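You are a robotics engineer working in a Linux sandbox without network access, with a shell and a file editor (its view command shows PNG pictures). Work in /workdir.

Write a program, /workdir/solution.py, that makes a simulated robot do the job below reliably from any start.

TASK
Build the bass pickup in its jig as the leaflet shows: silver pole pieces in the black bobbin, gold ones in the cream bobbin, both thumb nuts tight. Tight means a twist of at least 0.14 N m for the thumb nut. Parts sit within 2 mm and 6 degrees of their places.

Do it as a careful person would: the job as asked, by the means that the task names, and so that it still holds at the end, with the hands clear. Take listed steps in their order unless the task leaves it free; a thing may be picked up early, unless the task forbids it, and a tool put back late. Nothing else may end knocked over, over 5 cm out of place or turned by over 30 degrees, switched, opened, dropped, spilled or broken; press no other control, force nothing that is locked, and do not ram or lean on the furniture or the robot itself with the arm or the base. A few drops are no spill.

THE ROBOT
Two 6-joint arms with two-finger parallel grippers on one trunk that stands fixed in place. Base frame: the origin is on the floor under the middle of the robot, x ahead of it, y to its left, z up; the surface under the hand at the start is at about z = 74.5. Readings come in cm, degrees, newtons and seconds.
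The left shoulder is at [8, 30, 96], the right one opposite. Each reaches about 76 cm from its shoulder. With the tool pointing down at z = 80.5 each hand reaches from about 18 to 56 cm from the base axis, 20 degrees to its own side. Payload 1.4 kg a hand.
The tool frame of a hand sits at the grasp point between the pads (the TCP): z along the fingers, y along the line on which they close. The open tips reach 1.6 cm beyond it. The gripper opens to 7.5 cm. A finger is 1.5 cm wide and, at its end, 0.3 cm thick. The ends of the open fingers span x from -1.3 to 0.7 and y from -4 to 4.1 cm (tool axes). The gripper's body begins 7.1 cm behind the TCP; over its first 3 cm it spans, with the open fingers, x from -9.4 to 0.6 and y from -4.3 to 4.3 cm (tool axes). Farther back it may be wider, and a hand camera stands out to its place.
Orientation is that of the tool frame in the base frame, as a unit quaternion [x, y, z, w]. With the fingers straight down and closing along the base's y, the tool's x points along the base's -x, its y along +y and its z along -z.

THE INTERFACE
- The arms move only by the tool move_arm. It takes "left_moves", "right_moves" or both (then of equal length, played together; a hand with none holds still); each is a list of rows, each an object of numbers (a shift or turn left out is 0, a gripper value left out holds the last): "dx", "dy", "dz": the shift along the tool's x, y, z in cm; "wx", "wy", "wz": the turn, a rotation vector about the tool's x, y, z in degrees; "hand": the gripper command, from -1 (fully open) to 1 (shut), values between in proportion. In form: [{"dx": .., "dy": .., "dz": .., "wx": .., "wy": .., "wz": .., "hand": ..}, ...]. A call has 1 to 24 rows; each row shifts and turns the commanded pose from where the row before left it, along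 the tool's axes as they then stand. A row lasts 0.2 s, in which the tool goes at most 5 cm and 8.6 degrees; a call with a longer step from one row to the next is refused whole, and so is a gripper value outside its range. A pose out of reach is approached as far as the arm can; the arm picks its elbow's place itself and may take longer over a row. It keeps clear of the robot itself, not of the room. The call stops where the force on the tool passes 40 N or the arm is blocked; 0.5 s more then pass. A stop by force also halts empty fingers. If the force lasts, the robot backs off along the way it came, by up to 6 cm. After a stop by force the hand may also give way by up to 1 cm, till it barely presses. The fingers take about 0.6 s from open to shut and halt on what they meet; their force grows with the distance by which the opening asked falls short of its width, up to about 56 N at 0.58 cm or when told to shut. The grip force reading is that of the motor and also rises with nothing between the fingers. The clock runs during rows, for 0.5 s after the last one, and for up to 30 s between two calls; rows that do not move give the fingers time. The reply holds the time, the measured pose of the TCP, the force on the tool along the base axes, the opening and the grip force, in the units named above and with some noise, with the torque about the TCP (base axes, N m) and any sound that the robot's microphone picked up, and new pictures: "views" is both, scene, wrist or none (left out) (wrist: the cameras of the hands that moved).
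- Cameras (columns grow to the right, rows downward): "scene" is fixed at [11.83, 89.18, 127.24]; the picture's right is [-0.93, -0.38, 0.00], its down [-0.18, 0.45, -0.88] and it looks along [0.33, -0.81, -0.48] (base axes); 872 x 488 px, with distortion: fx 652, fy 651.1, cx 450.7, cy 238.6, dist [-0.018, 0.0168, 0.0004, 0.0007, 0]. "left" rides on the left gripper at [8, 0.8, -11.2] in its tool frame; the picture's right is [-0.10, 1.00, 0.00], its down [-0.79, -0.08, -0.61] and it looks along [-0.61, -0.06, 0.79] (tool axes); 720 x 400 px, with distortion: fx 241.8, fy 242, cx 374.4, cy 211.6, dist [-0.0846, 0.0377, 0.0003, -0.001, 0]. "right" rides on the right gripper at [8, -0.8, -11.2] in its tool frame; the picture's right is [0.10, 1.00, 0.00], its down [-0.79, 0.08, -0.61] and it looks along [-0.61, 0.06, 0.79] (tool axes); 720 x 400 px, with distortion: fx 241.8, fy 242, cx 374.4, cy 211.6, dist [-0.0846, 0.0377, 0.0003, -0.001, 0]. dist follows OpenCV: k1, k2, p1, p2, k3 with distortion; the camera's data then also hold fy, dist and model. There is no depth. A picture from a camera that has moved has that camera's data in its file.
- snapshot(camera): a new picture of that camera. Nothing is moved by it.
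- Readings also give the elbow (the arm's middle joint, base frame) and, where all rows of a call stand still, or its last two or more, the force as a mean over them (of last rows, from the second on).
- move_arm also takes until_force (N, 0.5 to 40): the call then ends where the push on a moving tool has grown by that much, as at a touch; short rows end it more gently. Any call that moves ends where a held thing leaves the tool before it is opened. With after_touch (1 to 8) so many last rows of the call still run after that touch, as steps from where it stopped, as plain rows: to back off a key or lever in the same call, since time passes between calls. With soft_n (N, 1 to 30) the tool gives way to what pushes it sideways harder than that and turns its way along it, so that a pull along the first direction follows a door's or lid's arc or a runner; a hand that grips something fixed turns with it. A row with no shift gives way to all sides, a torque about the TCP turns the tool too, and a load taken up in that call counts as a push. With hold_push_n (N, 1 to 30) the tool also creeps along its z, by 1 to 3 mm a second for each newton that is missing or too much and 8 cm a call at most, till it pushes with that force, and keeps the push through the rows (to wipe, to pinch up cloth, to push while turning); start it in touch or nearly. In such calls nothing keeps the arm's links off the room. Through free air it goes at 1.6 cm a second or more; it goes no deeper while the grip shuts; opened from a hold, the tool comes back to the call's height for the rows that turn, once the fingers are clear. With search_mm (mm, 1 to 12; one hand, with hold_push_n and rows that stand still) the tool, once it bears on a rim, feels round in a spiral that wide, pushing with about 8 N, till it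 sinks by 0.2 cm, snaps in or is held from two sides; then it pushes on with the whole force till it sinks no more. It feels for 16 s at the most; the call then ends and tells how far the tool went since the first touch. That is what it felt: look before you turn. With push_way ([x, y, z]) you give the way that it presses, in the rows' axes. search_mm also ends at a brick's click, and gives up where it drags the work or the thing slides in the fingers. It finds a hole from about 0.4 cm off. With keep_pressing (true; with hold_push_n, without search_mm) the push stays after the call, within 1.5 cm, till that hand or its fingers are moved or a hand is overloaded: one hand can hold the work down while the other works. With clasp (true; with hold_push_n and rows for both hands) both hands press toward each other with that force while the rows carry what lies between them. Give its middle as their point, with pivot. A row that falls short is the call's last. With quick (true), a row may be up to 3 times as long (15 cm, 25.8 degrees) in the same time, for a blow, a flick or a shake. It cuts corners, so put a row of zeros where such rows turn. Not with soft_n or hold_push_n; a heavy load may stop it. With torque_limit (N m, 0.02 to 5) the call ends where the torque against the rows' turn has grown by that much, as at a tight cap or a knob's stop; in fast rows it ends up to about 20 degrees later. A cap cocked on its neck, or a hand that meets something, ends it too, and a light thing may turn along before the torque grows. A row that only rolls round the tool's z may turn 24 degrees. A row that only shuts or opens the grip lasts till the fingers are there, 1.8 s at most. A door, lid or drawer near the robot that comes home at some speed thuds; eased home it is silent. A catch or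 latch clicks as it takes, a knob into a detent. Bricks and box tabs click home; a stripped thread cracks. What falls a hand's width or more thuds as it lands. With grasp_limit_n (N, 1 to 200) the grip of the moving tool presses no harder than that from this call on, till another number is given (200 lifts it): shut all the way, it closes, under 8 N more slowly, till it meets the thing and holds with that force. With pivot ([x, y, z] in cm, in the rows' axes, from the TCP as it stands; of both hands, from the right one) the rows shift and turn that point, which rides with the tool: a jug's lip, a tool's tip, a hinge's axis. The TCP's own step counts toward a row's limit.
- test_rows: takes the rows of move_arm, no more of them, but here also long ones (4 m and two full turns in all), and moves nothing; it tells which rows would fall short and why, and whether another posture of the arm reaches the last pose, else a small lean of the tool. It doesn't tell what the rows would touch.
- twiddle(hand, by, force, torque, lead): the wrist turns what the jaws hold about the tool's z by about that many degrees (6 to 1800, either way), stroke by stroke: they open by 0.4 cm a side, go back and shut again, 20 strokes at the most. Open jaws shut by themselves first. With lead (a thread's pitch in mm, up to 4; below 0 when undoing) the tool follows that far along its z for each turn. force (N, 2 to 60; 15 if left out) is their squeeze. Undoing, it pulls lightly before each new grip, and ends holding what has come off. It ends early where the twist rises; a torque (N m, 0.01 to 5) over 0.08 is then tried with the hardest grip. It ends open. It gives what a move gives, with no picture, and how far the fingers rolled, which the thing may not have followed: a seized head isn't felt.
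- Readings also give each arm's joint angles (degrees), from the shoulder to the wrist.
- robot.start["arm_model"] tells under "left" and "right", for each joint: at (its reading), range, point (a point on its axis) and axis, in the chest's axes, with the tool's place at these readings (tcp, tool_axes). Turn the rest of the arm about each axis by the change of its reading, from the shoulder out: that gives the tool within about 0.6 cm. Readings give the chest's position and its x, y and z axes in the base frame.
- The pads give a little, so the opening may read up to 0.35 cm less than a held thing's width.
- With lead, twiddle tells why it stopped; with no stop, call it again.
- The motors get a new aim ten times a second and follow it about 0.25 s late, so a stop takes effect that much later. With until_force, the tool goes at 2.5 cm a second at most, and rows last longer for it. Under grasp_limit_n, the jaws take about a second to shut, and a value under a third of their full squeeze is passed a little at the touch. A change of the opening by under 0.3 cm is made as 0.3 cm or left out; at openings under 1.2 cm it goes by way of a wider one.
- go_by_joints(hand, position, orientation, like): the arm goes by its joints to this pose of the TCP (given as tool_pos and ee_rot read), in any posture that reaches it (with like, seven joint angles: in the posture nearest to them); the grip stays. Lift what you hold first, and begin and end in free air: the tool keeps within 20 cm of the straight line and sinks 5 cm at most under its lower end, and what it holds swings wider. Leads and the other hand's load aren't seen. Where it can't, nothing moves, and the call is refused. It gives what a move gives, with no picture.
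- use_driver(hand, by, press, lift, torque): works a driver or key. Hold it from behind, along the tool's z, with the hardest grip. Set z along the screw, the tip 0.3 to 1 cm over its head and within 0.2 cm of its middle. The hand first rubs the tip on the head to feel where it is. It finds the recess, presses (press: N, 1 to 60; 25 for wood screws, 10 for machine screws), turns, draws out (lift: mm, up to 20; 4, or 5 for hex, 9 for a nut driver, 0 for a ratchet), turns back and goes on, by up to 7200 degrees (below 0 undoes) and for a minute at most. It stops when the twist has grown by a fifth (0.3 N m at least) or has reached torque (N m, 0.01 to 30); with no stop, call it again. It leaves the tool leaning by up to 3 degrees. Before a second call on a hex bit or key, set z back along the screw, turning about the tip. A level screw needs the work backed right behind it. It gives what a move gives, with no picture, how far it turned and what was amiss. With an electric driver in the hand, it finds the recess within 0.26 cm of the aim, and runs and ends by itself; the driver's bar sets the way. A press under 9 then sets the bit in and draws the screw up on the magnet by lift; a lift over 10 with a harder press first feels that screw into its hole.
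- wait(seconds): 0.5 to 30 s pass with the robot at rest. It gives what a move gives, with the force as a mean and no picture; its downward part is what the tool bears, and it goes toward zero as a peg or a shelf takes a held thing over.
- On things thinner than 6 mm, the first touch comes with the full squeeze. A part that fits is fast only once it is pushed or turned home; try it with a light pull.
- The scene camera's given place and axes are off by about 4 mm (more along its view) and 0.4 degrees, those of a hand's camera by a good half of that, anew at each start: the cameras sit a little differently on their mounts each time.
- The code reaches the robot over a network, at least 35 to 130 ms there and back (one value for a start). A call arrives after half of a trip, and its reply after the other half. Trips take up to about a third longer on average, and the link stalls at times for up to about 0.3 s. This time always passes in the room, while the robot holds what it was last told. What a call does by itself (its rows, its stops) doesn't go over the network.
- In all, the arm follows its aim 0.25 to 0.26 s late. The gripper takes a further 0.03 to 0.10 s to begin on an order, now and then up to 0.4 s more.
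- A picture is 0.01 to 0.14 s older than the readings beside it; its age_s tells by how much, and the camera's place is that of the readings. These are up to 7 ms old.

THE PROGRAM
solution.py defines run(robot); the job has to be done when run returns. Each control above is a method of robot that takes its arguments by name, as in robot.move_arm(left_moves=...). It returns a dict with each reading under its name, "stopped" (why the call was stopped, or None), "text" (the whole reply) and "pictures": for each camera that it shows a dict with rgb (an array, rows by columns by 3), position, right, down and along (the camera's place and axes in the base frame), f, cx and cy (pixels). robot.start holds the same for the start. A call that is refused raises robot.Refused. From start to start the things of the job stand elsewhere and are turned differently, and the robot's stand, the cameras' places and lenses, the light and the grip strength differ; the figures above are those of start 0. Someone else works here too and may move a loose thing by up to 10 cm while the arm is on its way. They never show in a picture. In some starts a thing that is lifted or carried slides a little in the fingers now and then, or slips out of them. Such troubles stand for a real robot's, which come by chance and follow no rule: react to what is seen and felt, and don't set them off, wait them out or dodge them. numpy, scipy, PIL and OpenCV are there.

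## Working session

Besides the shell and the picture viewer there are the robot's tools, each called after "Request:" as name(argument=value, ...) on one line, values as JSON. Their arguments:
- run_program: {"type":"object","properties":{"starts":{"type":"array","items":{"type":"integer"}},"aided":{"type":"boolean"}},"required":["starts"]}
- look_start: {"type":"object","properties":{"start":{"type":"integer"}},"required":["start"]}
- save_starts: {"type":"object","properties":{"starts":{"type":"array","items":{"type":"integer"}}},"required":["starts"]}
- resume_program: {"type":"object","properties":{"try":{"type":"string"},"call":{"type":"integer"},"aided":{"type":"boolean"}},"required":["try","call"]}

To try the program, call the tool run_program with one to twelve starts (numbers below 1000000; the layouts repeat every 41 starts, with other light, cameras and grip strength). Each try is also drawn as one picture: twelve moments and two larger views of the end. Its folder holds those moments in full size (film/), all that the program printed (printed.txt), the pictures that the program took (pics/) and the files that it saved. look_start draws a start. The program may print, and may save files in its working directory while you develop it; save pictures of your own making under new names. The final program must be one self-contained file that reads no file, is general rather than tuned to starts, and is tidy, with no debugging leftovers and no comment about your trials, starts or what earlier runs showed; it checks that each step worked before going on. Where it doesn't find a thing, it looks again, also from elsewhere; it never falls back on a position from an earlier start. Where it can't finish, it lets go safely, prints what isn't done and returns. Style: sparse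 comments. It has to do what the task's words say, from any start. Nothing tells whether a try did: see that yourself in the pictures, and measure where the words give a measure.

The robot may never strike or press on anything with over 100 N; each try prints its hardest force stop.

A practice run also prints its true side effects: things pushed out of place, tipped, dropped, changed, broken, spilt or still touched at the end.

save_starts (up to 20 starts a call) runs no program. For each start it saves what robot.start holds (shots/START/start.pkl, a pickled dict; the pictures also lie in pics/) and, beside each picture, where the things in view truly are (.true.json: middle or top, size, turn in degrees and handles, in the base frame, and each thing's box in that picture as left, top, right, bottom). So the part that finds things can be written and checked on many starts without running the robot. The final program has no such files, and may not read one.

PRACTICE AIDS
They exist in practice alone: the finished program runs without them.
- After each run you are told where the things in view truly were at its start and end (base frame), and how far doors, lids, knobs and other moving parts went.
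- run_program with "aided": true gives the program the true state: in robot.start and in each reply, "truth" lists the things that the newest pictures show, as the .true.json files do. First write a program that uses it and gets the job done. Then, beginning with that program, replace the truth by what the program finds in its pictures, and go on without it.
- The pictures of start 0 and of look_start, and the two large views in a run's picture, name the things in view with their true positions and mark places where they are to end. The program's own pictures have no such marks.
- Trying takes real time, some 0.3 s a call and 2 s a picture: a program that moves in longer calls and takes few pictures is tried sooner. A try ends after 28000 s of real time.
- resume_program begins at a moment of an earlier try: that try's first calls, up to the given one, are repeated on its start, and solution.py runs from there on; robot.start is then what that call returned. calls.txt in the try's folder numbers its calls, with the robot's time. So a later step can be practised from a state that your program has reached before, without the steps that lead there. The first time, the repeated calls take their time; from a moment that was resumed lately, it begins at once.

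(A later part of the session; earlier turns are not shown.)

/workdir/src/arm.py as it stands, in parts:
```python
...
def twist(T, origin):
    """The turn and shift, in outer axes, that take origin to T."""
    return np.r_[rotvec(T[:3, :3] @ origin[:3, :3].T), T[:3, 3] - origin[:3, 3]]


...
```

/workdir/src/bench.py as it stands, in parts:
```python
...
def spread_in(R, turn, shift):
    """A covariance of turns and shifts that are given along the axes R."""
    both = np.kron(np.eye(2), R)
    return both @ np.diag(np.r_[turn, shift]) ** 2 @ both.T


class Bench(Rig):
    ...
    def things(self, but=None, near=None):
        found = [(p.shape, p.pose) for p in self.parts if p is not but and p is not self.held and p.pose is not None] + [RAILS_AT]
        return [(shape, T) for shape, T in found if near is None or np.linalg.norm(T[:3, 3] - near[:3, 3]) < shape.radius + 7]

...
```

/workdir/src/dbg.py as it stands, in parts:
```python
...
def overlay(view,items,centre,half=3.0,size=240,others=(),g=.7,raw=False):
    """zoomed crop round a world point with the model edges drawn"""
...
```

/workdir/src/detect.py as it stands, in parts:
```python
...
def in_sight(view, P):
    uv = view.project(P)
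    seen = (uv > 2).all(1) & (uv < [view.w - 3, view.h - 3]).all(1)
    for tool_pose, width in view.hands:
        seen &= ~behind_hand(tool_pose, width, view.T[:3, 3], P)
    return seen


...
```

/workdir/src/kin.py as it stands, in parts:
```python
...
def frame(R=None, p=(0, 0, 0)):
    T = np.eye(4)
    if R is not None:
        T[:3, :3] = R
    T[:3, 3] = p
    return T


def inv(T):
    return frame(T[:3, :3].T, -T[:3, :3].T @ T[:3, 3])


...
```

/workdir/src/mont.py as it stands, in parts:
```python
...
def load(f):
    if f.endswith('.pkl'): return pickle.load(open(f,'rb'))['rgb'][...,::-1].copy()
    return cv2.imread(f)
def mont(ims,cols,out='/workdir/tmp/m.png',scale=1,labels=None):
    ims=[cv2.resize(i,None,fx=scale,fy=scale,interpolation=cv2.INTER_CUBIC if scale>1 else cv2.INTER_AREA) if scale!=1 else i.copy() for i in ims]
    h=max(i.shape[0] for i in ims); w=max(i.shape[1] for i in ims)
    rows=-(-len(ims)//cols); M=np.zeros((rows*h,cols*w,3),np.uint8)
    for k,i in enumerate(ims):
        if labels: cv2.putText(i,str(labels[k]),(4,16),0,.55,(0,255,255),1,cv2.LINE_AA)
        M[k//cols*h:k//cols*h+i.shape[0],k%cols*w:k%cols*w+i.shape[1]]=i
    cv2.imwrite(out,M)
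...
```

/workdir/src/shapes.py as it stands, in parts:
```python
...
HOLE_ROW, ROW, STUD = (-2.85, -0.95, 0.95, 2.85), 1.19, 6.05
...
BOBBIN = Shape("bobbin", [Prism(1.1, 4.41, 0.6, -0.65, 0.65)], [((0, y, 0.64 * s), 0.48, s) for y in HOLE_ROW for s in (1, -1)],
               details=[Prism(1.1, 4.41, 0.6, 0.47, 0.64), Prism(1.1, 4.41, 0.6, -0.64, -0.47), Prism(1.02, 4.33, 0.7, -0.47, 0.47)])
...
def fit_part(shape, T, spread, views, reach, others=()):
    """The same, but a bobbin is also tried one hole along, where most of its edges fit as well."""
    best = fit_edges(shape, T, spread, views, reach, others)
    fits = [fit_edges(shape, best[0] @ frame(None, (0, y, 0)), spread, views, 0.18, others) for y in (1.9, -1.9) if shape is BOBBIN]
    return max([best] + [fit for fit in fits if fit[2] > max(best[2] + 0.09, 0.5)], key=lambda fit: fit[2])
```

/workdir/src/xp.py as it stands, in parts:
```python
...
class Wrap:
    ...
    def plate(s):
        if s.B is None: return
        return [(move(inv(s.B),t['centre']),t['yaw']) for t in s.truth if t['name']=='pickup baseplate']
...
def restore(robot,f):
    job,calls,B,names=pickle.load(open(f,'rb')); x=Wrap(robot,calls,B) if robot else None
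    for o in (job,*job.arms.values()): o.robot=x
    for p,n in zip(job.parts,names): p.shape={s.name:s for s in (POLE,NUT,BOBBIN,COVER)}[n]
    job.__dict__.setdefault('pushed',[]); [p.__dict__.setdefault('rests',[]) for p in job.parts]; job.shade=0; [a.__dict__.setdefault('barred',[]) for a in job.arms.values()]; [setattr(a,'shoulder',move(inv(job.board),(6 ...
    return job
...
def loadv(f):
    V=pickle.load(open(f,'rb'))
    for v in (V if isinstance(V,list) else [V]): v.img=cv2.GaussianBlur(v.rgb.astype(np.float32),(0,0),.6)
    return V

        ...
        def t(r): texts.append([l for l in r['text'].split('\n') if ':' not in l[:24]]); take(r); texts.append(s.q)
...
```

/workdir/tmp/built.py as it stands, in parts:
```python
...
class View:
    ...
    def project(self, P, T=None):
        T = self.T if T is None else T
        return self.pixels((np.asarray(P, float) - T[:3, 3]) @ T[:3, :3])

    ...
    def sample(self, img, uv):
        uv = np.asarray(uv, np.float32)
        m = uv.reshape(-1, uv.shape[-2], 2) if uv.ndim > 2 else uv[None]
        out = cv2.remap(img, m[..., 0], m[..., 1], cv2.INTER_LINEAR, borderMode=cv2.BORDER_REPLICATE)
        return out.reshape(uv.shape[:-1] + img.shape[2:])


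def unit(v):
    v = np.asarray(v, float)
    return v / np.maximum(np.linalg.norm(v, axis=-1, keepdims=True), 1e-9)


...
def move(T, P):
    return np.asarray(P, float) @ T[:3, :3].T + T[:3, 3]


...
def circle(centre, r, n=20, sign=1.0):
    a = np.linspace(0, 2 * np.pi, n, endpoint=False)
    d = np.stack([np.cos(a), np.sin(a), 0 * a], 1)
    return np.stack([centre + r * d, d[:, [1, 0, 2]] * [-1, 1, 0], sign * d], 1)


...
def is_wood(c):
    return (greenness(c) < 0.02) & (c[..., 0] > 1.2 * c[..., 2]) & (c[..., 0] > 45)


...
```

```bash
cd /workdir; cat > tmp/holes.py <<'E'
import sys; sys.path.insert(0,'/workdir/src')
from xp import *
import glob
out=[]
for d in sorted(glob.glob('/workdir/runs/06[123]_*')+glob.glob('/workdir/runs/07[16]_*')+glob.glob('/workdir/runs/08[07]_*')):
    B=pickle.load(open(d+'/s00.state','rb'))[2]
    if B is None: continue
    for f in sorted(glob.glob(d+'/v*.view')):
        v=pickle.load(open(f,'rb'))[0]
        if np.linalg.norm(v.T[:2,3])>14 or v.T[2,3]>22 or not v.hands or v.hands[0][1]<7: continue
        bs=[move(inv(B),t['centre']) for t in v.truth if t['name']=='wound bobbin']
        bs=[b for b in bs if abs(abs(b[0])-1.19)<.3 and abs(b[1])<.3]
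        if len(bs)<2 or any(t['name']=='bass pickup cover' and np.linalg.norm(move(inv(B),t['centre'])[:2])<5 for t in v.truth): continue
        v.img=cv2.GaussianBlur(v.rgb.astype(np.float32),(0,0),.6)
        ps=[move(inv(B),t['centre']) for t in v.truth if t['name']=='pole piece']
        wood=np.median(v.img[is_wood(v.img)],0)
        for b in bs:
            for y in HOLE_ROW:
                m=b+[0,y,.65]; full=any(np.linalg.norm(p[:2]-m[:2])<.4 for p in ps)
                P=np.r_[[m],circle(m,.15,6)[:,0],circle(m,.3,12)[:,0]]
                if not in_sight(v,P).all(): continue
                out.append((d.split('/')[-1],f[-9:-5],b[0]>0,y,full,unit(v.T[:3,3]-m)[2],v.sample(v.img,v.project(P)),v.sample(v.img,v.project(P+[0,0,.9])),wood))
pickle.dump(out,open('/workdir/tmp/holes.pk','wb')); print(len(out))
E
time python tmp/holes.py
```

```text
16255
real	2m30.527s
user	0m34.487s
sys	0m9.995s
```

```bash
cd /workdir; cat > tmp/holes2.py <<'E'
import pickle,numpy as np,collections
np.set_printoptions(precision=2,suppress=True,linewidth=200)
D=pickle.load(open('tmp/holes.pk','rb'))
def f1(r):
    c=np.median(r[6],0); return (c[1]+2)/(c[0]+2)/(r[8][1]/r[8][0])
def f2(r):
    c=r[6][:7].mean(0); return (c[1]+2)/(c[0]+2)/(r[8][1]/r[8][0])
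def f3(r):
    c=r[6][:7].mean(0); return c[1]/r[8][1]
for f in (f1,f2,f3):
  print(f.__name__)
  for cream in (1,0):
    for full in (0,1):
        R=[r for r in D if r[2]==cream and r[4]==full and r[5]>.75]
        x=np.array([f(r) for r in R]); by=collections.defaultdict(list)
        for r,a in zip(R,x): by[r[0],r[3]].append(a)
        med=np.array([np.median(a) for a in by.values() if len(a)>2])
        print(' cream' if cream else ' black','full ' if full else 'empty',len(R),np.percentile(x,[0,1,5,50,95,99,100]),'per hole',np.percentile(med,[0,1,50,99,100]))
E
python tmp/holes2.py; grep -h "in jig\|>>>" runs/062_start110/log.txt runs/063_start130/log.txt runs/071_start250/log.txt | sed 's/in jig \[[^]]*\]//; s/TRUE.*#/#/' | tr -s '\n ' ' ' | fold -w 220
```

```text
f1
 cream empty 1082 [0.27 0.33 0.38 0.56 0.78 0.89 1.03] per hole [0.38 0.38 0.54 0.79 0.79]
 cream full  2738 [0.68 0.77 0.8  0.85 0.92 1.11 1.36] per hole [0.79 0.79 0.85 1.14 1.23]
 black empty 2942 [0.21 0.28 0.32 0.51 0.79 0.89 1.02] per hole [0.26 0.32 0.5  0.75 0.76]
 black full  1458 [0.89 1.   1.04 1.15 1.3  1.37 1.5 ] per hole [1.02 1.04 1.15 1.3  1.32]
f2
 cream empty 1082 [0.2  0.28 0.35 0.53 0.8  0.9  1.03] per hole [0.35 0.37 0.51 0.8  0.82]
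 cream full  2738 [0.69 0.78 0.8  0.88 0.99 1.12 1.35] per hole [0.78 0.8  0.87 1.15 1.23]
 black empty 2942 [0.19 0.25 0.3  0.52 0.79 0.89 1.04] per hole [0.25 0.31 0.5  0.75 0.76]
 black full  1458 [0.94 1.03 1.09 1.2  1.3  1.34 1.49] per hole [1.07 1.09 1.2  1.3  1.32]
f3
 cream empty 1082 [0.02 0.05 0.08 0.19 0.33 0.38 0.49] per hole [0.07 0.1  0.19 0.33 0.34]
 cream full  2738 [0.16 0.43 0.55 0.75 1.04 1.23 1.75] per hole [0.22 0.44 0.75 1.01 1.09]
 black empty 2942 [0.01 0.03 0.05 0.17 0.29 0.37 0.56] per hole [0.04 0.07 0.16 0.29 0.3 ]
 black full  1458 [0.1  0.2  0.28 0.81 1.16 1.33 1.49] per hole [0.24 0.27 0.81 1.06 1.08]
>>> cream bobbin [0.69 0.72 0.55 0.5 0.47 0.48] #94 >>> black bobbin [0.26 0.25 0.27 0.27 0.2 0.24] #131 >>> gold pole 1 [0.35 0.17 0.21] #175 [0.49 0.26 0.22] #181 >>> gold pole 2 [0.25 0.24 0.25] #214 [0.27 0.21 0.23] 
#220 [0.54 0.3 0.18] #266 >>> gold pole 3 [0.44 0.22 0.21] #323 >>> gold pole 4 [0.47 0.22 0.19] #377 >>> silver pole 1 [0.5 0.46 0.31] #427 >>> silver pole 2 [0.5 0.33 0.36] #458 >>> silver pole 3 [0.47 0.32 0.18] #494 
>>> silver pole 4 [0.36 0.26 0.23] #550 >>> cover [0.48 0.49] #590 >>> thumb nut 1 [0.44] #672 >>> thumb nut 2 [0.41] #975 >>> cream bobbin [0.55 0.57 0.37 0.5 0.33 0.38] #109 >>> black bobbin [0.44 0.51 0.28 0.39 0.27 0
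.26] #144 >>> gold pole 1 [0.52 0.24 0.23] #193 >>> gold pole 2 [0.5 0.24 0.22] #276 >>> gold pole 3 [0.3 0.26 0.28] #314 [0.48 0.25 0.24] #320 >>> gold pole 4 [0.49 0.26 0.25] #615 >>> silver pole 1 [0.45 0.24 0.26] #66
3 >>> silver pole 2 [0.61 0.19 0.18] #698 >>> silver pole 3 [0.49 0.24 0.29] #733 >>> silver pole 4 [0.59 0.23 0.28] #770 >>> cover [0.54 0.18] #851 >>> thumb nut 1 [0.6 0.6] #898 [0.58] #1119 >>> thumb nut 2 [0.51 0.51]
 #1212 [0.31] #1377 >>> cream bobbin [0.7 0.74 0.38 0.66 0.35 0.37] #300 >>> black bobbin [0.55 0.59 0.41 0.53 0.34 0.27] #336 >>> gold pole 1 [0.49 0.21 0.22] #379 >>> gold pole 2 [0.55 0.3 0.22] #417 >>> gold pole 3 [0
.58 0.24 0.22] #486 >>> gold pole 4 [0.6 0.27 0.26] #518 >>> silver pole 1 [0.47 0.26 0.25] #564 >>> silver pole 2 [0.57 0.37 0.39] #603 >>> silver pole 3 [0.58 0.28 0.28] #640 >>> silver pole 4 [0.59 0.29 0.28] #677 >>>
 cover [0.45 0.13] #769 >>> thumb nut 1 [0.38 0.39] #835 [0.3] #1113 >>> thumb nut 2 [0.51 0.51] #1184 [0.45] #1354 
```

```bash
cd /workdir; ./go 'play(begin(robot),6)'; sed -i 's/^ATTEMPTS = .*/ATTEMPTS = 3/' snap/job.py; grep -n "ATTEMPTS" snap/*.py; sed -n 60,265p src/arm.py; cat src/board.py
```

```text
snap/job.py:3:NUT_HOME, PITCH, RUN_DOWN, FIRM, ATTEMPTS = 4.1, 0.07, 6.0 * 360, 0.16, 14
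snap/job.py:309:        for _ in range(ATTEMPTS):

    def take(self, reply):
        self.reply, self.width = reply, reply[self.hand + "_grip_width"]
        s, a = SIDE[self.hand], reply[self.hand + "_joint angles"]
        q = np.array([-s * a[0], a[1], a[3], a[4], s * (a[5] - 90), s * a[6]])
        T, chain = forward(self.hand, q, True)
        J = np.radians([np.cross(link[:3, k], T[:3, 3] - link[:3, 3]) for link, k in zip(chain, JOINT_AXES)]).T
        q = q + J.T @ np.linalg.solve(J @ J.T + 0.04 * np.eye(3), reply[self.hand + "_tool_pos"] - T[:3, 3])
        self.read = forward(self.hand, q)
        if self.q is not None:
            self.slack = np.clip(self.slack + (q - self.q) / 0.25, -1, 1)
            keep = np.ones(37)
            keep[30:36] = np.exp(-np.linalg.norm(q - self.q) / 40 - np.abs(q - self.q).clip(0, 1) / 8)
            self.x, self.P = self.x * keep, self.P * np.outer(keep, keep)
            self.P[30:36, 30:36] += np.diag(self.passing ** 2 * (1 - keep[30:36] ** 2))
        self.q = q

    def joint_errors(self, x, torques):
        return x[6:12] + x[12:18] * torques + x[18:24] * self.slack + x[30:36]

    def camera_at(self, q, x=None, torques=None):
        x = self.x if x is None else x
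        T = forward(self.hand, q + self.joint_errors(x, gravity_torques(self.hand, q) if torques is None else torques))
        return frame(rot(x[:3]), x[3:6]) @ inv(self.board) @ T @ self.given_mount @ frame(rot(x[24:27]), x[27:30])

    def tool_at(self, q):
        return self.camera_at(q) @ inv(self.mount)

    @property
    def pose(self):
        return self.tool_at(self.q)

    def true_joints(self, T):
        x = self.x
        hand = self.mount @ inv(self.given_mount @ frame(rot(x[24:27]), x[27:30]))
        return joints(self.hand, self.board @ inv(frame(rot(x[:3]), x[3:6])) @ T @ hand)

    def joints_for(self, T):
        """The readings at which the tool is truly at T."""
        q = true = self.true_joints(T)[0]
        for _ in range(3):
            q = true - self.joint_errors(self.x, gravity_torques(self.hand, q))
        return np.clip(q, JOINT_LOW - 1, JOINT_HIGH + 1)

    def strain(self, T):
        """How awkward the arm's posture is with the tool at these poses; inf where it cannot get."""
        q, stretch = self.true_joints(T)
        q = q - self.joint_errors(self.x, gravity_torques(self.hand, [0, 45, 70, 45, 0, 0]))
        spares = np.minimum(q - JOINT_LOW, JOINT_HIGH - q)
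        spare = spares[..., [0, 1, 3, 4, 5]].min(-1)
        cost = np.maximum(stretch - 45.5, 0) ** 2 / 6 + np.maximum(1 - spare / 12, 0) ** 2 * 2 + np.maximum(q[..., 2] - 140, 0) / 15
        fine = (stretch < LONGEST) & (spares.min(-1) > 0)
        P = placed(forward(self.hand, q[fine]), HAND_CORNERS)
        to_body = np.minimum(np.maximum(P - BEAM[1], BEAM[0] - P).max(-1), np.hypot(P[..., 0] - 6, np.abs(P[..., 1]) - 30) - 4).min(-1)
        cost[fine] += np.where(to_body > 1.7, 1.5 * np.maximum(3.0 - to_body, 0), np.inf)
        cost += sum(3 * np.exp(-((q - barred) ** 2).sum(-1) / 300) for barred in self.barred)
        return np.where(fine, cost, np.inf)

    def look(self, picture=None):
        """Takes a picture and learns the hand's place from the board in it."""
        view = View(picture or self.robot.snapshot(camera=self.hand)["pictures"][self.hand])
        torques = gravity_torques(self.hand, self.q)
        view.T, view.f = self.camera_at(self.q), view.f * (1 + self.x[36] / 100)
        H = np.zeros((7, 37))
        H[:6] = np.stack([twist(self.camera_at(self.q, self.x + d, torques), view.T) for d in 0.01 * np.eye(37)], 1) / 0.01
        H[6, 36] = 1
        S = H @ self.P @ H.T + np.diag([0.03, 0.03, 0.03, 0.01, 0.01, 0.01, 0.01]) ** 2
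        doubt = math.sqrt(np.trace(S[:3, :3])) * 4.2 + math.sqrt(np.trace(S[3:6, 3:6])) * 10
        change, spread, _ = fit_camera(view, S, max(2 * doubt, 10))
        view.spread, view.change, view.agree = spread, change, _  # dev
        K = self.P @ H.T @ np.linalg.inv(S)
        self.x, self.P = self.x + K @ change, self.P - K @ (S - spread) @ K.T
        left = twist(view.T, self.camera_at(self.q))
        self.x = self.x + K @ np.r_[left, 0]
        if self.width > FULL_OPENING - 0.1:
            self.find_fingers(view)
        view.tool = view.T @ inv(self.mount)
        view.hands = [(view.tool, self.width)]
        return view

    def find_fingers(self, view):
        def measure(view, reach):
            E = finger_edges(self.width)
            uv, n, ok = in_picture(view, E)
            off, contrast = seek(view, uv, n, reach, finger_border)
            ok &= contrast > 0
            return E[ok, 0], (uv + off[:, None] * n)[ok], n[ok]

        seen, zoom, view.T = view.T, view.f, self.mount
        _, spread, agree = fit_camera(view, self.mount_spread, 60 * math.sqrt(self.mount_spread[5, 5]), measure)
        if agree > 45:
            self.mount, self.mount_spread = view.T, spread + np.diag([0.01] * 6 + [0]) ** 2
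        view.T, view.f = seen, zoom

    def play(self, commands, openings={}, **options):
        """Sends commanded poses (base frame) as rows, with openings by their numbers. Gives the reason if the call was stopped.

        The robot keeps two decimals of a row, so the command is followed in those too.
        """
        rows, last = [], self.command
        for number, T in enumerate(commands):
            start, d = last, twist(T, last)
            n = max(1, math.ceil(max(np.linalg.norm(d[:3]) / 8.3, np.linalg.norm(d[3:]) / 4.8)))
            for k in range(n):
                step = inv(last) @ shifted(start, d * (k + 1) / n)
                row = np.r_[step[:3, 3], rotvec(step[:3, :3])].round(2)
                rows.append(dict(zip(("dx", "dy", "dz", "wx", "wy", "wz"), row.tolist())))
                last = last @ frame(rot(row[3:]), row[:3])
            if number in openings:
                rows[-1]["hand"] = float(np.clip(1 - 2 * openings[number] / FULL_OPENING, -1, 1))
        for k in range(0, len(rows), 24):
            self.take(self.robot.move_arm(**{self.hand + "_moves": rows[k:k + 24]}, **options))
            stopped = self.reply["stopped"]
            if stopped or "out of reach" in self.reply["text"]:
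                self.sync()
                return stopped
        self.command = last
        return None

    def sync(self):
        """Makes the commanded pose known again."""
        self.command, self.adrift = self.read, False
        try:
            self.take(self.robot.go_by_joints(hand=self.hand, position=self.read[:3, 3].tolist(),
                                              orientation=Rotation.from_matrix(self.read[:3, :3]).as_quat().tolist()))
        except self.robot.Refused:
            self.adrift = True

    def drag(self, q):
        """How far each joint trails its command; the shoulder's friction grows with its load."""
        return self.lag * [1, 0.3 + 0.078 * abs(gravity_torques(self.hand, q)[1]), 1, 1, 1, 1]

    def follow(self, path, free=True, **options):
        """Leads the joints through the readings in path, each commanded ahead by what its friction holds it back."""
        lead = np.clip((joints(self.hand, self.command)[0] - self.q - self.sag) / self.drag(self.q), -1, 1)
        lead = np.where(np.abs(path[-1] - self.q) < SMALLEST_STEP, 0, lead)
        commands, last, start = [], self.q, self.q
        for q in path:
            lead, last = np.clip(lead + (q - last) / SMALLEST_STEP * 2 * (np.abs(np.array(path) - start).max(0) > SMALLEST_STEP), -1, 1), q
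            commands.append(forward(self.hand, q + lead * self.drag(q) + self.sag))
        stopped = self.play(commands, **options)
        if free and not stopped and (self.adrift or np.linalg.norm(twist(forward(self.hand, last), self.read)[3:]) > 0.6):
            note("  short", last - self.q, self.q)
            self.sync()
            short = np.abs(last - self.q).max()
            if 4 < short < 25:
                self.barred.append(last)
            return "the arm fell short" if short > 4 else None
        if free and not stopped and last[2] > 50:
            short = np.clip(last - self.q, -0.5, 0.5) * (np.abs(lead) > 0.99) * (np.abs(self.q - start) > 1.0)
            self.lag, self.sag = np.clip(self.lag + 0.1 * short * lead, 0.1, 2.0), self.sag + 0.08 * short
        return stopped

    def line(self, T, step=1.5, **options):
        start = self.pose
        d = twist(T, start)
        n = max(1, math.ceil(max(np.linalg.norm(d[:3]) / (4 * step), np.linalg.norm(d[3:]) / step)))
        return self.follow([self.joints_for(shifted(start, d * k / n)) for k in range(1, n + 1)], **options)

    def sunk(self, q, point, height):
        """The joints q with the shoulder turned till a point of the tool is at this height."""
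        q, step = q.copy(), np.array([0, 0.1, 0, 0, 0, 0])
        for _ in range(2):
            a, b = (move(self.tool_at(p), point)[2] for p in (q, q + step))
            q += step * (height - a) / (b - a)
        return q

    def sink(self, point, height):
        """Moves by the shoulder alone, so that the other joints stay where their friction holds them."""
        goal = self.sunk(self.q, point, height)
        n = 1 + int(abs(move(self.pose, point)[2] - height) / 0.3)
        return self.follow([self.q + (goal - self.q) * (k + 1) / n for k in range(n)], free=False)

    def aim(self, points, goals, tolerance=0.04, tries=10):
        """Inches a few joints till sinking will bring the points of the tool onto their goals. Gives the miss that is left."""
        points, goals = np.atleast_2d(points), np.atleast_2d(goals)
        middle, height, extra = points.mean(0), goals[:, 2].mean(), np.zeros(6)

        def entry(q):
            return move(self.tool_at(self.sunk(q, middle, height)), points)[:, :2].ravel()

        for k in range(tries + 1):
            for more in (0.0, 0.2, 0.4):
                if not 0.15 < move(self.pose, middle)[2] - height < 1.0:
                    self.sink(middle, height + 0.5 + more)
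            miss = goals[:, :2].ravel() - entry(self.q)
            worst = np.linalg.norm(miss.reshape(-1, 2), axis=1).max()
            if worst < tolerance or k == tries:
                return worst
            J = np.stack([entry(self.q + 0.1 * step) - entry(self.q) for step in np.eye(6)], 1) / 0.1
            rise = np.array([move(self.tool_at(self.q + 0.1 * step) - self.pose, middle)[2] for step in np.eye(6)]) / 0.1
            lever, plans = np.linalg.norm(J, axis=0) / math.sqrt(len(points)), []
            for chosen in ([5, 2], [5, 3], [0, 2], [0, 3], [5, 0]) if len(points) == 1 else ([0, 2, 5], [0, 3, 5], [0, 2, 4], [0, 3, 4]):
                d = np.zeros(6)
                d[chosen] = np.linalg.lstsq(J[:, chosen], miss, rcond=None)[0]
                d *= np.abs(d) * lever > 0.6 * tolerance
                plans.append((np.linalg.norm(miss - J @ d) + (d != 0) @ (JITTER * lever) + 0.2 * abs(rise @ d) + 0.02 * np.abs(d).sum(), d))
            d, before = min(plans, key=lambda plan: plan[0])[1], self.q
            command = self.q + self.sag + d + np.sign(d) * (INCHING_LEAD + extra) * self.drag(self.q)
            command[1] -= 0.4 * (k % 2)
            self.play([forward(self.hand, command)])
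            extra = np.where((self.q - before) * d < 0.3 * d ** 2, extra + 0.2, 0)
            note("    aim %.2f" % worst, d, self.q - before)

    def grip(self, width, force=200):
        return self.play([self.command], {0: width}, grasp_limit_n=force)
from edges import *

# The work frame lies on the felt in the middle of the board, with x toward the leaflet.
FELT_HEIGHT, TABLE, PLATE = 75.4, -0.9, 2.3
BOARD = ((-13.5, -31.0, TABLE), (13.5, 31.0, 0.0))
RACKS = [((-7.5, 11.5, 0.0), (-4.5, 28.5, 0.8)), ((-7.5, -29.1, 0.0), (-4.5, -11.5, 0.8))]
JIG, JIG_RIM = ((-4.41, -8.52, 0.0), (4.41, 8.52, 2.05)), ((-4.02, -8.03, 1.6), (4.02, 8.03, PLATE))
FELT, LABEL = ((-13.09, -30.6, -0.2), (13.09, 30.6, 0.0)), rectangle(-13.02, -11.19, -7.5, 7.5, 0.0)
RACK_HOLES = np.concatenate([circle((-6.0, s * (14 + 4.2 * k), 0.8), 0.516, 10) for s in (1, -1) for k in range(4)])


def board_edges(view, reach):
    """Points of the board's model, and the places and normals of their edges in the picture."""
    eye = view.T[:3, 3]
    E = np.concatenate([box_outline(eye, *FELT, 0.0, 0.6) * [[1], [1], [-1]], LABEL, box_outline(eye, *RACKS[0]), box_outline(eye, *RACKS[1]),
                        box_outline(eye, *JIG, 0.28, 0.25), box_outline(eye, *JIG_RIM, 0.0, 0.25)])
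    beyond = E[:, 0] + 0.15 * E[:, 2]
    E = E[~np.any([hits_box(eye, beyond, lo, hi, 5) for lo, hi in RACKS + [JIG, JIG_RIM]], 0)]
    found = []
    for edges, gate in [(E, felt_border)] + [(RACK_HOLES, hole_border)] * (reach < 5):
        uv, n, ok = in_picture(view, edges)
        if ok.any():
            off, contrast = seek(view, uv[ok], n[ok], reach, gate)
            found.append(np.c_[edges[ok, 0], uv[ok] + off[:, None] * n[ok], n[ok]][contrast > 0])
    found = np.concatenate(found) if found else np.zeros((0, 7))
    return found[:, :3], found[:, 3:5], found[:, 5:]


def shifted(T, x):
    return frame(rot(x[:3]) @ T[:3, :3], T[:3, 3] + x[3:6])


def fit_camera(view, spread, reach, measure=board_edges):
    """Moves the view onto the measured edges. Gives the change (turn, shift, zoom), its covariance and the edges that agree."""
    start, zoom, prior = view.T, view.f, np.linalg.inv(spread)
    x, H, agree = np.zeros(7), prior, 0

    def place(x):
        view.T, view.f = shifted(start, x), zoom * (1 + x[6] / 100)

    reaches = [r for r in (45, 32, 22, 15, 10, 7, 4.5) if r < 1.4 * reach] + [3, 2]
    for r in reaches:
        P, q, n = measure(view, r)
        if len(P) < 8:
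            continue

        def misses(x):
            place(x)
            return ((view.project(P) - q) * n).sum(1)

        for scale in (0.5, 0.3, 0.2, 0.2):
            e = misses(x)
            J = np.stack([misses(x + d) - e for d in 0.01 * np.eye(7)], 1) / 0.01
            w = 1 / (1 + (e / (scale * r)) ** 2) / max(1.0, r / 2)
            H = J.T @ (J * w[:, None]) + prior
            x = x - np.linalg.solve(H, J.T @ (w * e) + prior @ x)
        agree = int((np.abs(misses(x)) < 0.6).sum())
    return x, np.linalg.inv(H), agree


def find_board(view):
    """The work frame in the base frame, from the green felt in a picture; None if it is not there."""
    gx, gy = np.meshgrid(np.arange(-5.0, 115.0, 0.5), np.arange(-95.0, 95.0, 0.5))
    uv = view.project(np.stack([gx, gy, 0 * gx + FELT_HEIGHT], -1), view.given)
    c = view.sample(view.img, uv)
    seen = (uv > 0).all(-1) & (uv < [view.w, view.h]).all(-1)
    felt, wood = np.float32(is_felt(c) & seen), np.float32(is_wood(c) & seen)
    kx, ky = np.meshgrid(np.arange(-37.0, 37.1, 0.5), np.arange(-37.0, 37.1, 0.5))
    best = (0.0,)

    def share(mask, region):
        return cv2.filter2D(mask, -1, np.float32(region / region.sum()), borderType=cv2.BORDER_CONSTANT)

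    for yaw in range(-90, 90, 3):
        a = math.radians(yaw)
        d = np.maximum(np.abs(kx * math.cos(a) + ky * math.sin(a)) - 13.1, np.abs(ky * math.cos(a) - kx * math.sin(a)) - 30.6)
        score = share(felt, d < 0) * share(wood, (d > 0) & (d < 3)) ** 2 * (np.hypot(gx, gy) < 85)
        k = np.argmax(score)
        best = max(best, (score.flat[k], yaw, gx.flat[k], gy.flat[k]))
    if best[0] < 0.08:
        return None
    fits, zoom = [], view.f
    for yaw in (best[1], best[1] + 180):
        view.T, view.f = inv(frame(rot([0, 0, yaw]), (*best[2:], FELT_HEIGHT))) @ view.given, zoom
        agree = fit_camera(view, np.diag([1, 1, 3, 3, 3, 1, 0.3]) ** 2, 30)[2]
        fits.append((agree, view.T, view.f))
    agree, view.T, view.f = max(fits, key=lambda fit: fit[0])
    B = view.given @ inv(view.T)
    return frame(rot([0, 0, rotvec(B[:3, :3])[2]]), (*B[:2, 3], FELT_HEIGHT)) if agree > 120 else None
```

```bash
cd /workdir; ./go 'import job; job.ATTEMPTS=2; play(begin(robot),6)'
```

```text
(no output)
```

Request:
run_program(starts=[1036], aided=true)

```text
start 1036: the program ran to its end; ended at 278 s after 165 calls; force stops 0; side effects: none; picture: runs/089_start1036/film.png
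truly, at the start (base frame, cm): wound bobbin middle [38.3, 43.0, 76.0], turned 69.0 degrees; pole piece middle [45.5, 26.4, 76.5], turned 130.0 degrees; pole piece middle [36.7, -7.1, 76.5], turned 39.0 degrees; pole piece middle [42.2, 22.5, 76.5], turned 9.0 degrees; pole piece middle [40.0, 30.2, 76.5], turned -38.0 degrees; wound bobbin middle [58.5, 18.2, 76.0], turned 156.0 degrees; pole piece middle [40.4, -6.3, 76.5], turned 34.0 degrees; pole piece middle [30.7, 4.6, 75.6], turned -39.0 degrees; pole piece middle [41.0, -2.7, 76.5], turned -121.0 degrees; pole piece middle [33.0, 19.2, 75.6], turned 32.0 degrees; bass pickup cover middle [59.5, -0.8, 76.4], turned -14.0 degrees; thumb nut middle [47.4, 3.1, 76.5], turned 68.0 degrees; thumb nut middle [29.9, 14.2, 75.5], turned -27.0 degrees; pickup baseplate middle [49.5, 15.0, 78.2], turned -90.0 degrees; pickup kit board middle [49.5, 15.0, 76.1], turned -90.0 degrees; piano eighth octave c key middle [62.6, -47.5, 72.7], slid to -0.0 (shut 0.0, open 1.0)
truly, at the end (base frame, cm): wound bobbin middle [48.3, 15.0, 78.3], turned 90.0 degrees; pole piece middle [45.5, 26.3, 76.5], turned 130.0 degrees; pole piece middle [36.7, -7.1, 76.5], turned 39.0 degrees; pole piece middle [42.2, 22.5, 76.5], turned 9.0 degrees; pole piece middle [40.0, 30.2, 76.5], turned -38.0 degrees; wound bobbin middle [50.7, 15.0, 78.3], turned 90.0 degrees; pole piece middle [40.4, -6.3, 76.5], turned 34.0 degrees; pole piece middle [30.7, 4.6, 75.6], turned -39.0 degrees; pole piece middle [41.0, -2.7, 76.5], turned -121.0 degrees; pole piece middle [33.0, 19.2, 75.6], turned 32.0 degrees; bass pickup cover middle [59.5, -0.8, 76.4], turned -14.0 degrees; thumb nut middle [47.3, 3.3, 76.5], turned 125.0 degrees; thumb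 nut middle [29.9, 14.2, 75.5], turned -27.0 degrees; pickup baseplate middle [49.5, 15.0, 78.2], turned -90.0 degrees; pickup kit board middle [49.5, 15.0, 76.1], turned -90.0 degrees; pickup leaflet middle [78.4, 14.6, 87.8], turned -90.0 degrees
truly, parts that move: piano eighth octave c key slides from 0 (shut) to 10 (open) mm: -0 at the start, -0 to -0 on the way, -0 at the end; piano seventh octave b key slides from 0 (shut) to 10 (open) mm: -0 at the start, -0 to -0 on the way, -0 at the end
fitted 1 failures 2 calls 165
```

```bash
cd /workdir; grep -h "in jig\|>>>\|Trying\|refit" runs/089_start1036/log.txt | sed 's/in jig \[[^]]*\]/JIG/' | cut -c1-130
```

```text
>>> cream bobbin
  refit bobbin share 0.60 [ 0.07  0.03 -0.29 -0.01 -0.01  0.  ] [143] TRUE[ 0.03 -0.03 -0.08] t0 y66 #66
  refit bobbin share 0.58 [ 0.03 -0.15  0.09  0.01 -0.   -0.  ] [141] TRUE[ 0.02 -0.03 -0.08] t0 y66 #68
  refit bobbin share 0.58 [ 0.08 -0.06  0.43 -0.   -0.04 -0.  ] [143] TRUE[0.02 0.01 0.02] t0 y66 #70
  refit bobbin share 0.54 [-0.06  0.07 -0.02  0.01  0.02 -0.  ] [105] TRUE[ 0.   -0.06 -0.14] t0 y60 #84
  refit bobbin share 0.48 [ 0.05 -0.01 -0.37 -0.   -0.03 -0.  ] [94] TRUE[ 0.   -0.02 -0.14] t0 y60 #86
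  refit bobbin share 0.45 [ 0.3  -0.08 -0.09 -0.02 -0.03 -0.01] [95] TRUE[ 0.03  0.01 -0.13] t0 y60 #88
  refit bobbin share 0.45 [ 0.24 -0.06 -0.31 -0.03  0.09 -0.01] [93] TRUE[ 0.06  0.03 -0.02] t0 y60 #91
  JIG [0.65 0.69 0.45 0.37 0.39 0.35] TRUE[-0.05 -0.03 -0.01] t0 y0 #105
>>> black bobbin
  refit bobbin share 0.58 [ 0.12  0.13 -0.87  0.04  0.02 -0.  ] [355] TRUE[-0.02 -0.02 -0.02] t0 y-21 #119
  refit bobbin share 0.58 [ 0.04 -0.   -0.13  0.01 -0.02 -0.  ] [266] TRUE[-0.03  0.   -0.02] t0 y-21 #121
  refit bobbin share 0.59 [ 0.02 -0.03 -0.01 -0.01  0.01 -0.  ] [256] TRUE[-0.02 -0.01 -0.02] t0 y-21 #123
  refit bobbin share 0.59 [ 0.12  0.   -0.09  0.05  0.08 -0.  ] [239] TRUE[-0.07 -0.09 -0.02] t0 y-21 #126
  JIG [0.22 0.3  0.24 0.25 0.22 0.22] TRUE[ 0.18 -0.29 -0.4 ] t0 y0 #140
  JIG [0.27 0.3  0.27 0.32 0.21 0.2 ] TRUE[-0.06 -0.08 -0.17] t0 y0 #146
Trying again: the bobbin is not down in its place
  refit bobbin share 0.28 [ 0.03  0.05  0.24  0.09 -0.01 -0.  ] [305] TRUE[-0.16 -0.07 -0.17] t0 y0 #156
  refit bobbin share 0.28 [ 0.01 -0.08 -0.06  0.02 -0.01  0.  ] [317] TRUE[-0.18 -0.07 -0.17] t0 y0 #158
  refit bobbin share 0.35 [0.02 0.01 0.33 0.01 0.02 0.  ] [302] TRUE[-0.19 -0.08 -0.17] t0 y0 #160
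  refit bobbin share 0.34 [ 0.01  0.05 -0.09 -0.    0.01  0.  ] [307] TRUE[-0.19 -0.1  -0.07] t0 y0 #163
Trying again: stopped in row 3 (left hand): the held thing left the tool; the commanded pose is now the measured one
```

```bash
cd /workdir; cat > tmp/blur.py <<'E'
import cv2,glob,numpy as np,re
np.set_printoptions(precision=2,suppress=True,linewidth=200)
def slope(g,s):
    b=cv2.GaussianBlur(g,(0,0),s); return np.hypot(cv2.Scharr(b,-1,1,0),cv2.Scharr(b,-1,0,1))/32
def blur(rgb):
    g=rgb.astype(np.float32).mean(2); a,b=slope(g,.8),slope(g,1.6)
    on=(cv2.Canny(np.uint8(cv2.GaussianBlur(g,(0,0),1.6)),30,30,L2gradient=True)>0)
    r=np.median(a[on]/b[on])**2
    return np.sqrt(max((1.6**2-r*.64)/(r-1),0))
def grain(rgb):
    g=rgb.astype(np.float32); return np.sqrt(np.median(cv2.blur(((g-cv2.GaussianBlur(g,(0,0),1.))**2).mean(2),(7,7))))
if __name__=='__main__':
    seen={}
    for d in sorted(glob.glob('runs/*_start*')):
        n=int(d.split('start')[1]); fs=sorted(glob.glob(d+'/pics/*.png'),key=lambda f:int(f.split('/')[-1].split('_')[0]))
        if n in seen or len(fs)<60: continue
        r=[]
        for h in('left','right'):
            F=[f for f in fs if h in f]; ims=[cv2.imread(f) for f in F[:1]+F[1::max(1,len(F)//8)]]
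            b=[blur(i) for i in ims]; r+=[b[0],np.median(b),np.std(b),np.median([grain(i) for i in ims])]
        seen[n]=np.array(r)
    for n in sorted(seen,key=lambda n:-seen[n][1]): print(n,seen[n])
E
python tmp/blur.py > tmp/blur.txt; wc -l tmp/blur.txt; head -24 tmp/blur.txt; awk 'NR>24 && NR%8==0' tmp/blur.txt
```

```text
122 tmp/blur.txt
104 [1.14 1.14 0.03 0.82 0.9  0.89 0.02 0.69]
47 [1.19 1.13 0.05 1.72 0.66 0.64 0.01 1.36]
236 [1.05 1.05 0.01 0.89 1.06 1.08 0.03 0.79]
1009 [1.1  1.05 0.03 1.4  0.67  nan  nan 1.45]
182 [1.09 1.04 0.04 1.93 0.72 0.71 0.02 1.86]
230 [0.97 0.94 0.03 0.78 1.05 1.05 0.02 1.36]
43 [0.92 0.91 0.03 1.35 0.73 0.74 0.02 1.74]
106 [0.93 0.88 0.04 0.79 0.88 0.91 0.02 0.73]
117 [0.9  0.88 0.01 1.07 0.86 0.86 0.02 0.88]
98 [0.9  0.88 0.01 1.35 0.72 0.75 0.02 1.58]
116 [0.89 0.87 0.01 1.42 0.82 0.79 0.03 1.27]
237 [0.86 0.84 0.01 0.66 1.14 1.15 0.03 1.32]
120 [0.84 0.84 0.04 0.92 0.75 0.72 0.03 2.09]
45 [0.85 0.81 0.03 2.14 0.64 0.64 0.03 2.1 ]
56 [0.69  nan  nan 0.96 0.7  0.71 0.03 1.55]
109 [0.86 0.83 0.04 1.55 1.11 1.1  0.03 1.67]
92 [0.85 0.82 0.03 2.15 0.87 0.87 0.02 0.81]
59 [0.82 0.78 0.03 2.   1.01 0.98 0.01 1.5 ]
60 [0.69  nan  nan 0.95 1.07 1.07 0.02 0.78]
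64 [0.82  nan  nan 1.27 0.82 0.82 0.02 1.03]
74 [0.78  nan  nan 0.97 0.73 0.75 0.03 1.24]
85 [1.16 1.11 0.02 1.76 0.98 0.96 0.03 1.58]
91 [1.09 1.05 0.03 1.52 0.97 0.98 0.01 0.55]
130 [1.04 1.03 0.03 1.13 0.65 0.68 0.03 1.78]
238 [0.86 0.81 0.03 1.04 0.95  nan  nan 1.25]
1007 [0.79 0.76 0.01 0.88 0.7  0.7  0.02 1.05]
87 [0.7  0.7  0.02 1.98 1.2  1.19 0.03 0.85]
168 [0.71 0.69 0.02 1.55 0.7  0.7  0.02 1.29]
303 [1.12 1.12 0.04 0.86 1.03 1.06 0.02 1.88]
1023 [0.99 0.99 0.03 2.   0.77 0.79 0.03 0.89]
394 [0.94 0.9  0.02 0.93 1.12 1.12 0.01 0.79]
1042 [0.83 0.83 0.02 0.82 0.65 0.64 0.02 1.07]
1038 [0.78 0.77 0.02 1.36 0.84 0.83 0.02 1.61]
302 [0.77 0.72 0.04 1.96 0.87 0.85 0.02 0.95]
1025 [0.68 0.67 0.01 0.85 0.8  0.8  0.02 0.69]
1039 [0.65  nan  nan 2.02 0.63  nan  nan 1.04]/workdir/tmp/blur.py:8: RuntimeWarning: invalid value encountered in divide
  r=np.median(a[on]/b[on])**2
```

```bash
cd /workdir; tr -d '[]' < tmp/blur.txt | sort -k2 -n -r | head -32 | column -t; echo; tr -d '[]' < tmp/blur.txt | grep -w "^\(110\|250\|1036\)"
```

```text
110 0.81 0.78 0.01 1.03 1.12 1.11 0.02 1.  
1036 1.15 1.15 0.03 1.15 1.07 1.1  0.02 1.11
250 0.81 0.74 0.06 1.14 1.03  nan  nan 1.25bash: column: command not found
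```

```bash
cd /workdir; tr -d '[]' < tmp/blur.txt | sort -k2 -n -r | head -36 | awk '{printf "%s:%s/%s(%s)  ",$1,$2,$6,$5}'
```

```text
314:1.21/0.92(0.84)  47:1.19/0.66(1.72)  85:1.16/0.98(1.76)  1036:1.15/1.07(1.15)  104:1.14/0.9(0.82)  303:1.12/1.03(0.86)  330:1.11/0.86(0.69)  1009:1.1/0.67(1.4)  91:1.09/0.97(1.52)  182:1.09/0.72(1.93)  310:1.07/0.84(1.91)  343:1.06/0.84(0.64)  252:1.06/0.8(1.38)  308:1.05/0.81(1.03)  236:1.05/1.06(0.89)  1031:1.05/0.82(1.43)  1029:1.05/0.67(1.44)  130:1.04/0.65(1.13)  239:1.03/0.8(2.)  1019:1.03/0.91(1.78)  1024:1./0.83(1.1)  1034:0.99/0.94(1.15)  1023:0.99/0.77(2.)  1006:0.99/0.66(1.14)  230:0.97/1.05(0.78)  1020:0.96/0.67(1.3)  1027:0.95/0.76(1.25)  394:0.94/1.12(0.93)  328:0.94/0.89(1.06)  1028:0.94/1.06(1.44)  106:0.93/0.88(0.79)  1017:0.93/0.8(1.97)  1003:0.93/0.75(1.25)  43:0.92/0.73(1.35)  1011:0.92/0.95(0.79)  336:0.91/0.78(1.02)  
```

```bash
cd /workdir; ls runs/089_start1036/*.view | tail -22 | xargs -n1 basename | tr '\n' ' '; python - <<'E'
import sys; sys.path.insert(0,'src')
from xp import *
d='runs/089_start1036/'
j=restore(None,d+'s01.state')
V=[loadv(d+'v%04d.view'%n)[0] for n in (138,140,142,144,146)]
seat=j.plate@frame(None,(-ROW,0,.65)); others=j.things(None,seat)
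T,_,s=fit_part(BOBBIN,seat,spread_in(np.eye(3),(.2,.3,.4),(.06,.06,.015)),V,.12,others); print(twist(T,seat),s,[v.agree for v in V])
mont([overlay(v,[(BOBBIN,T)],T[:3,3],5,380,others,raw=r) for r in (1,0) for v in V[:4]],4)
E
```

```text
v0113.view v0115.view v0117.view v0119.view v0121.view v0123.view v0126.view v0129.view v0131.view v0138.view v0140.view v0142.view v0144.view v0146.view v0148.view v0150.view v0152.view v0154.view v0156.view v0158.view v0160.view v0163.view [ 0.01  0.08  0.18  0.03 -0.04 -0.01] 0.26440743894211394 [259, 300, 348, 331, 233]
```

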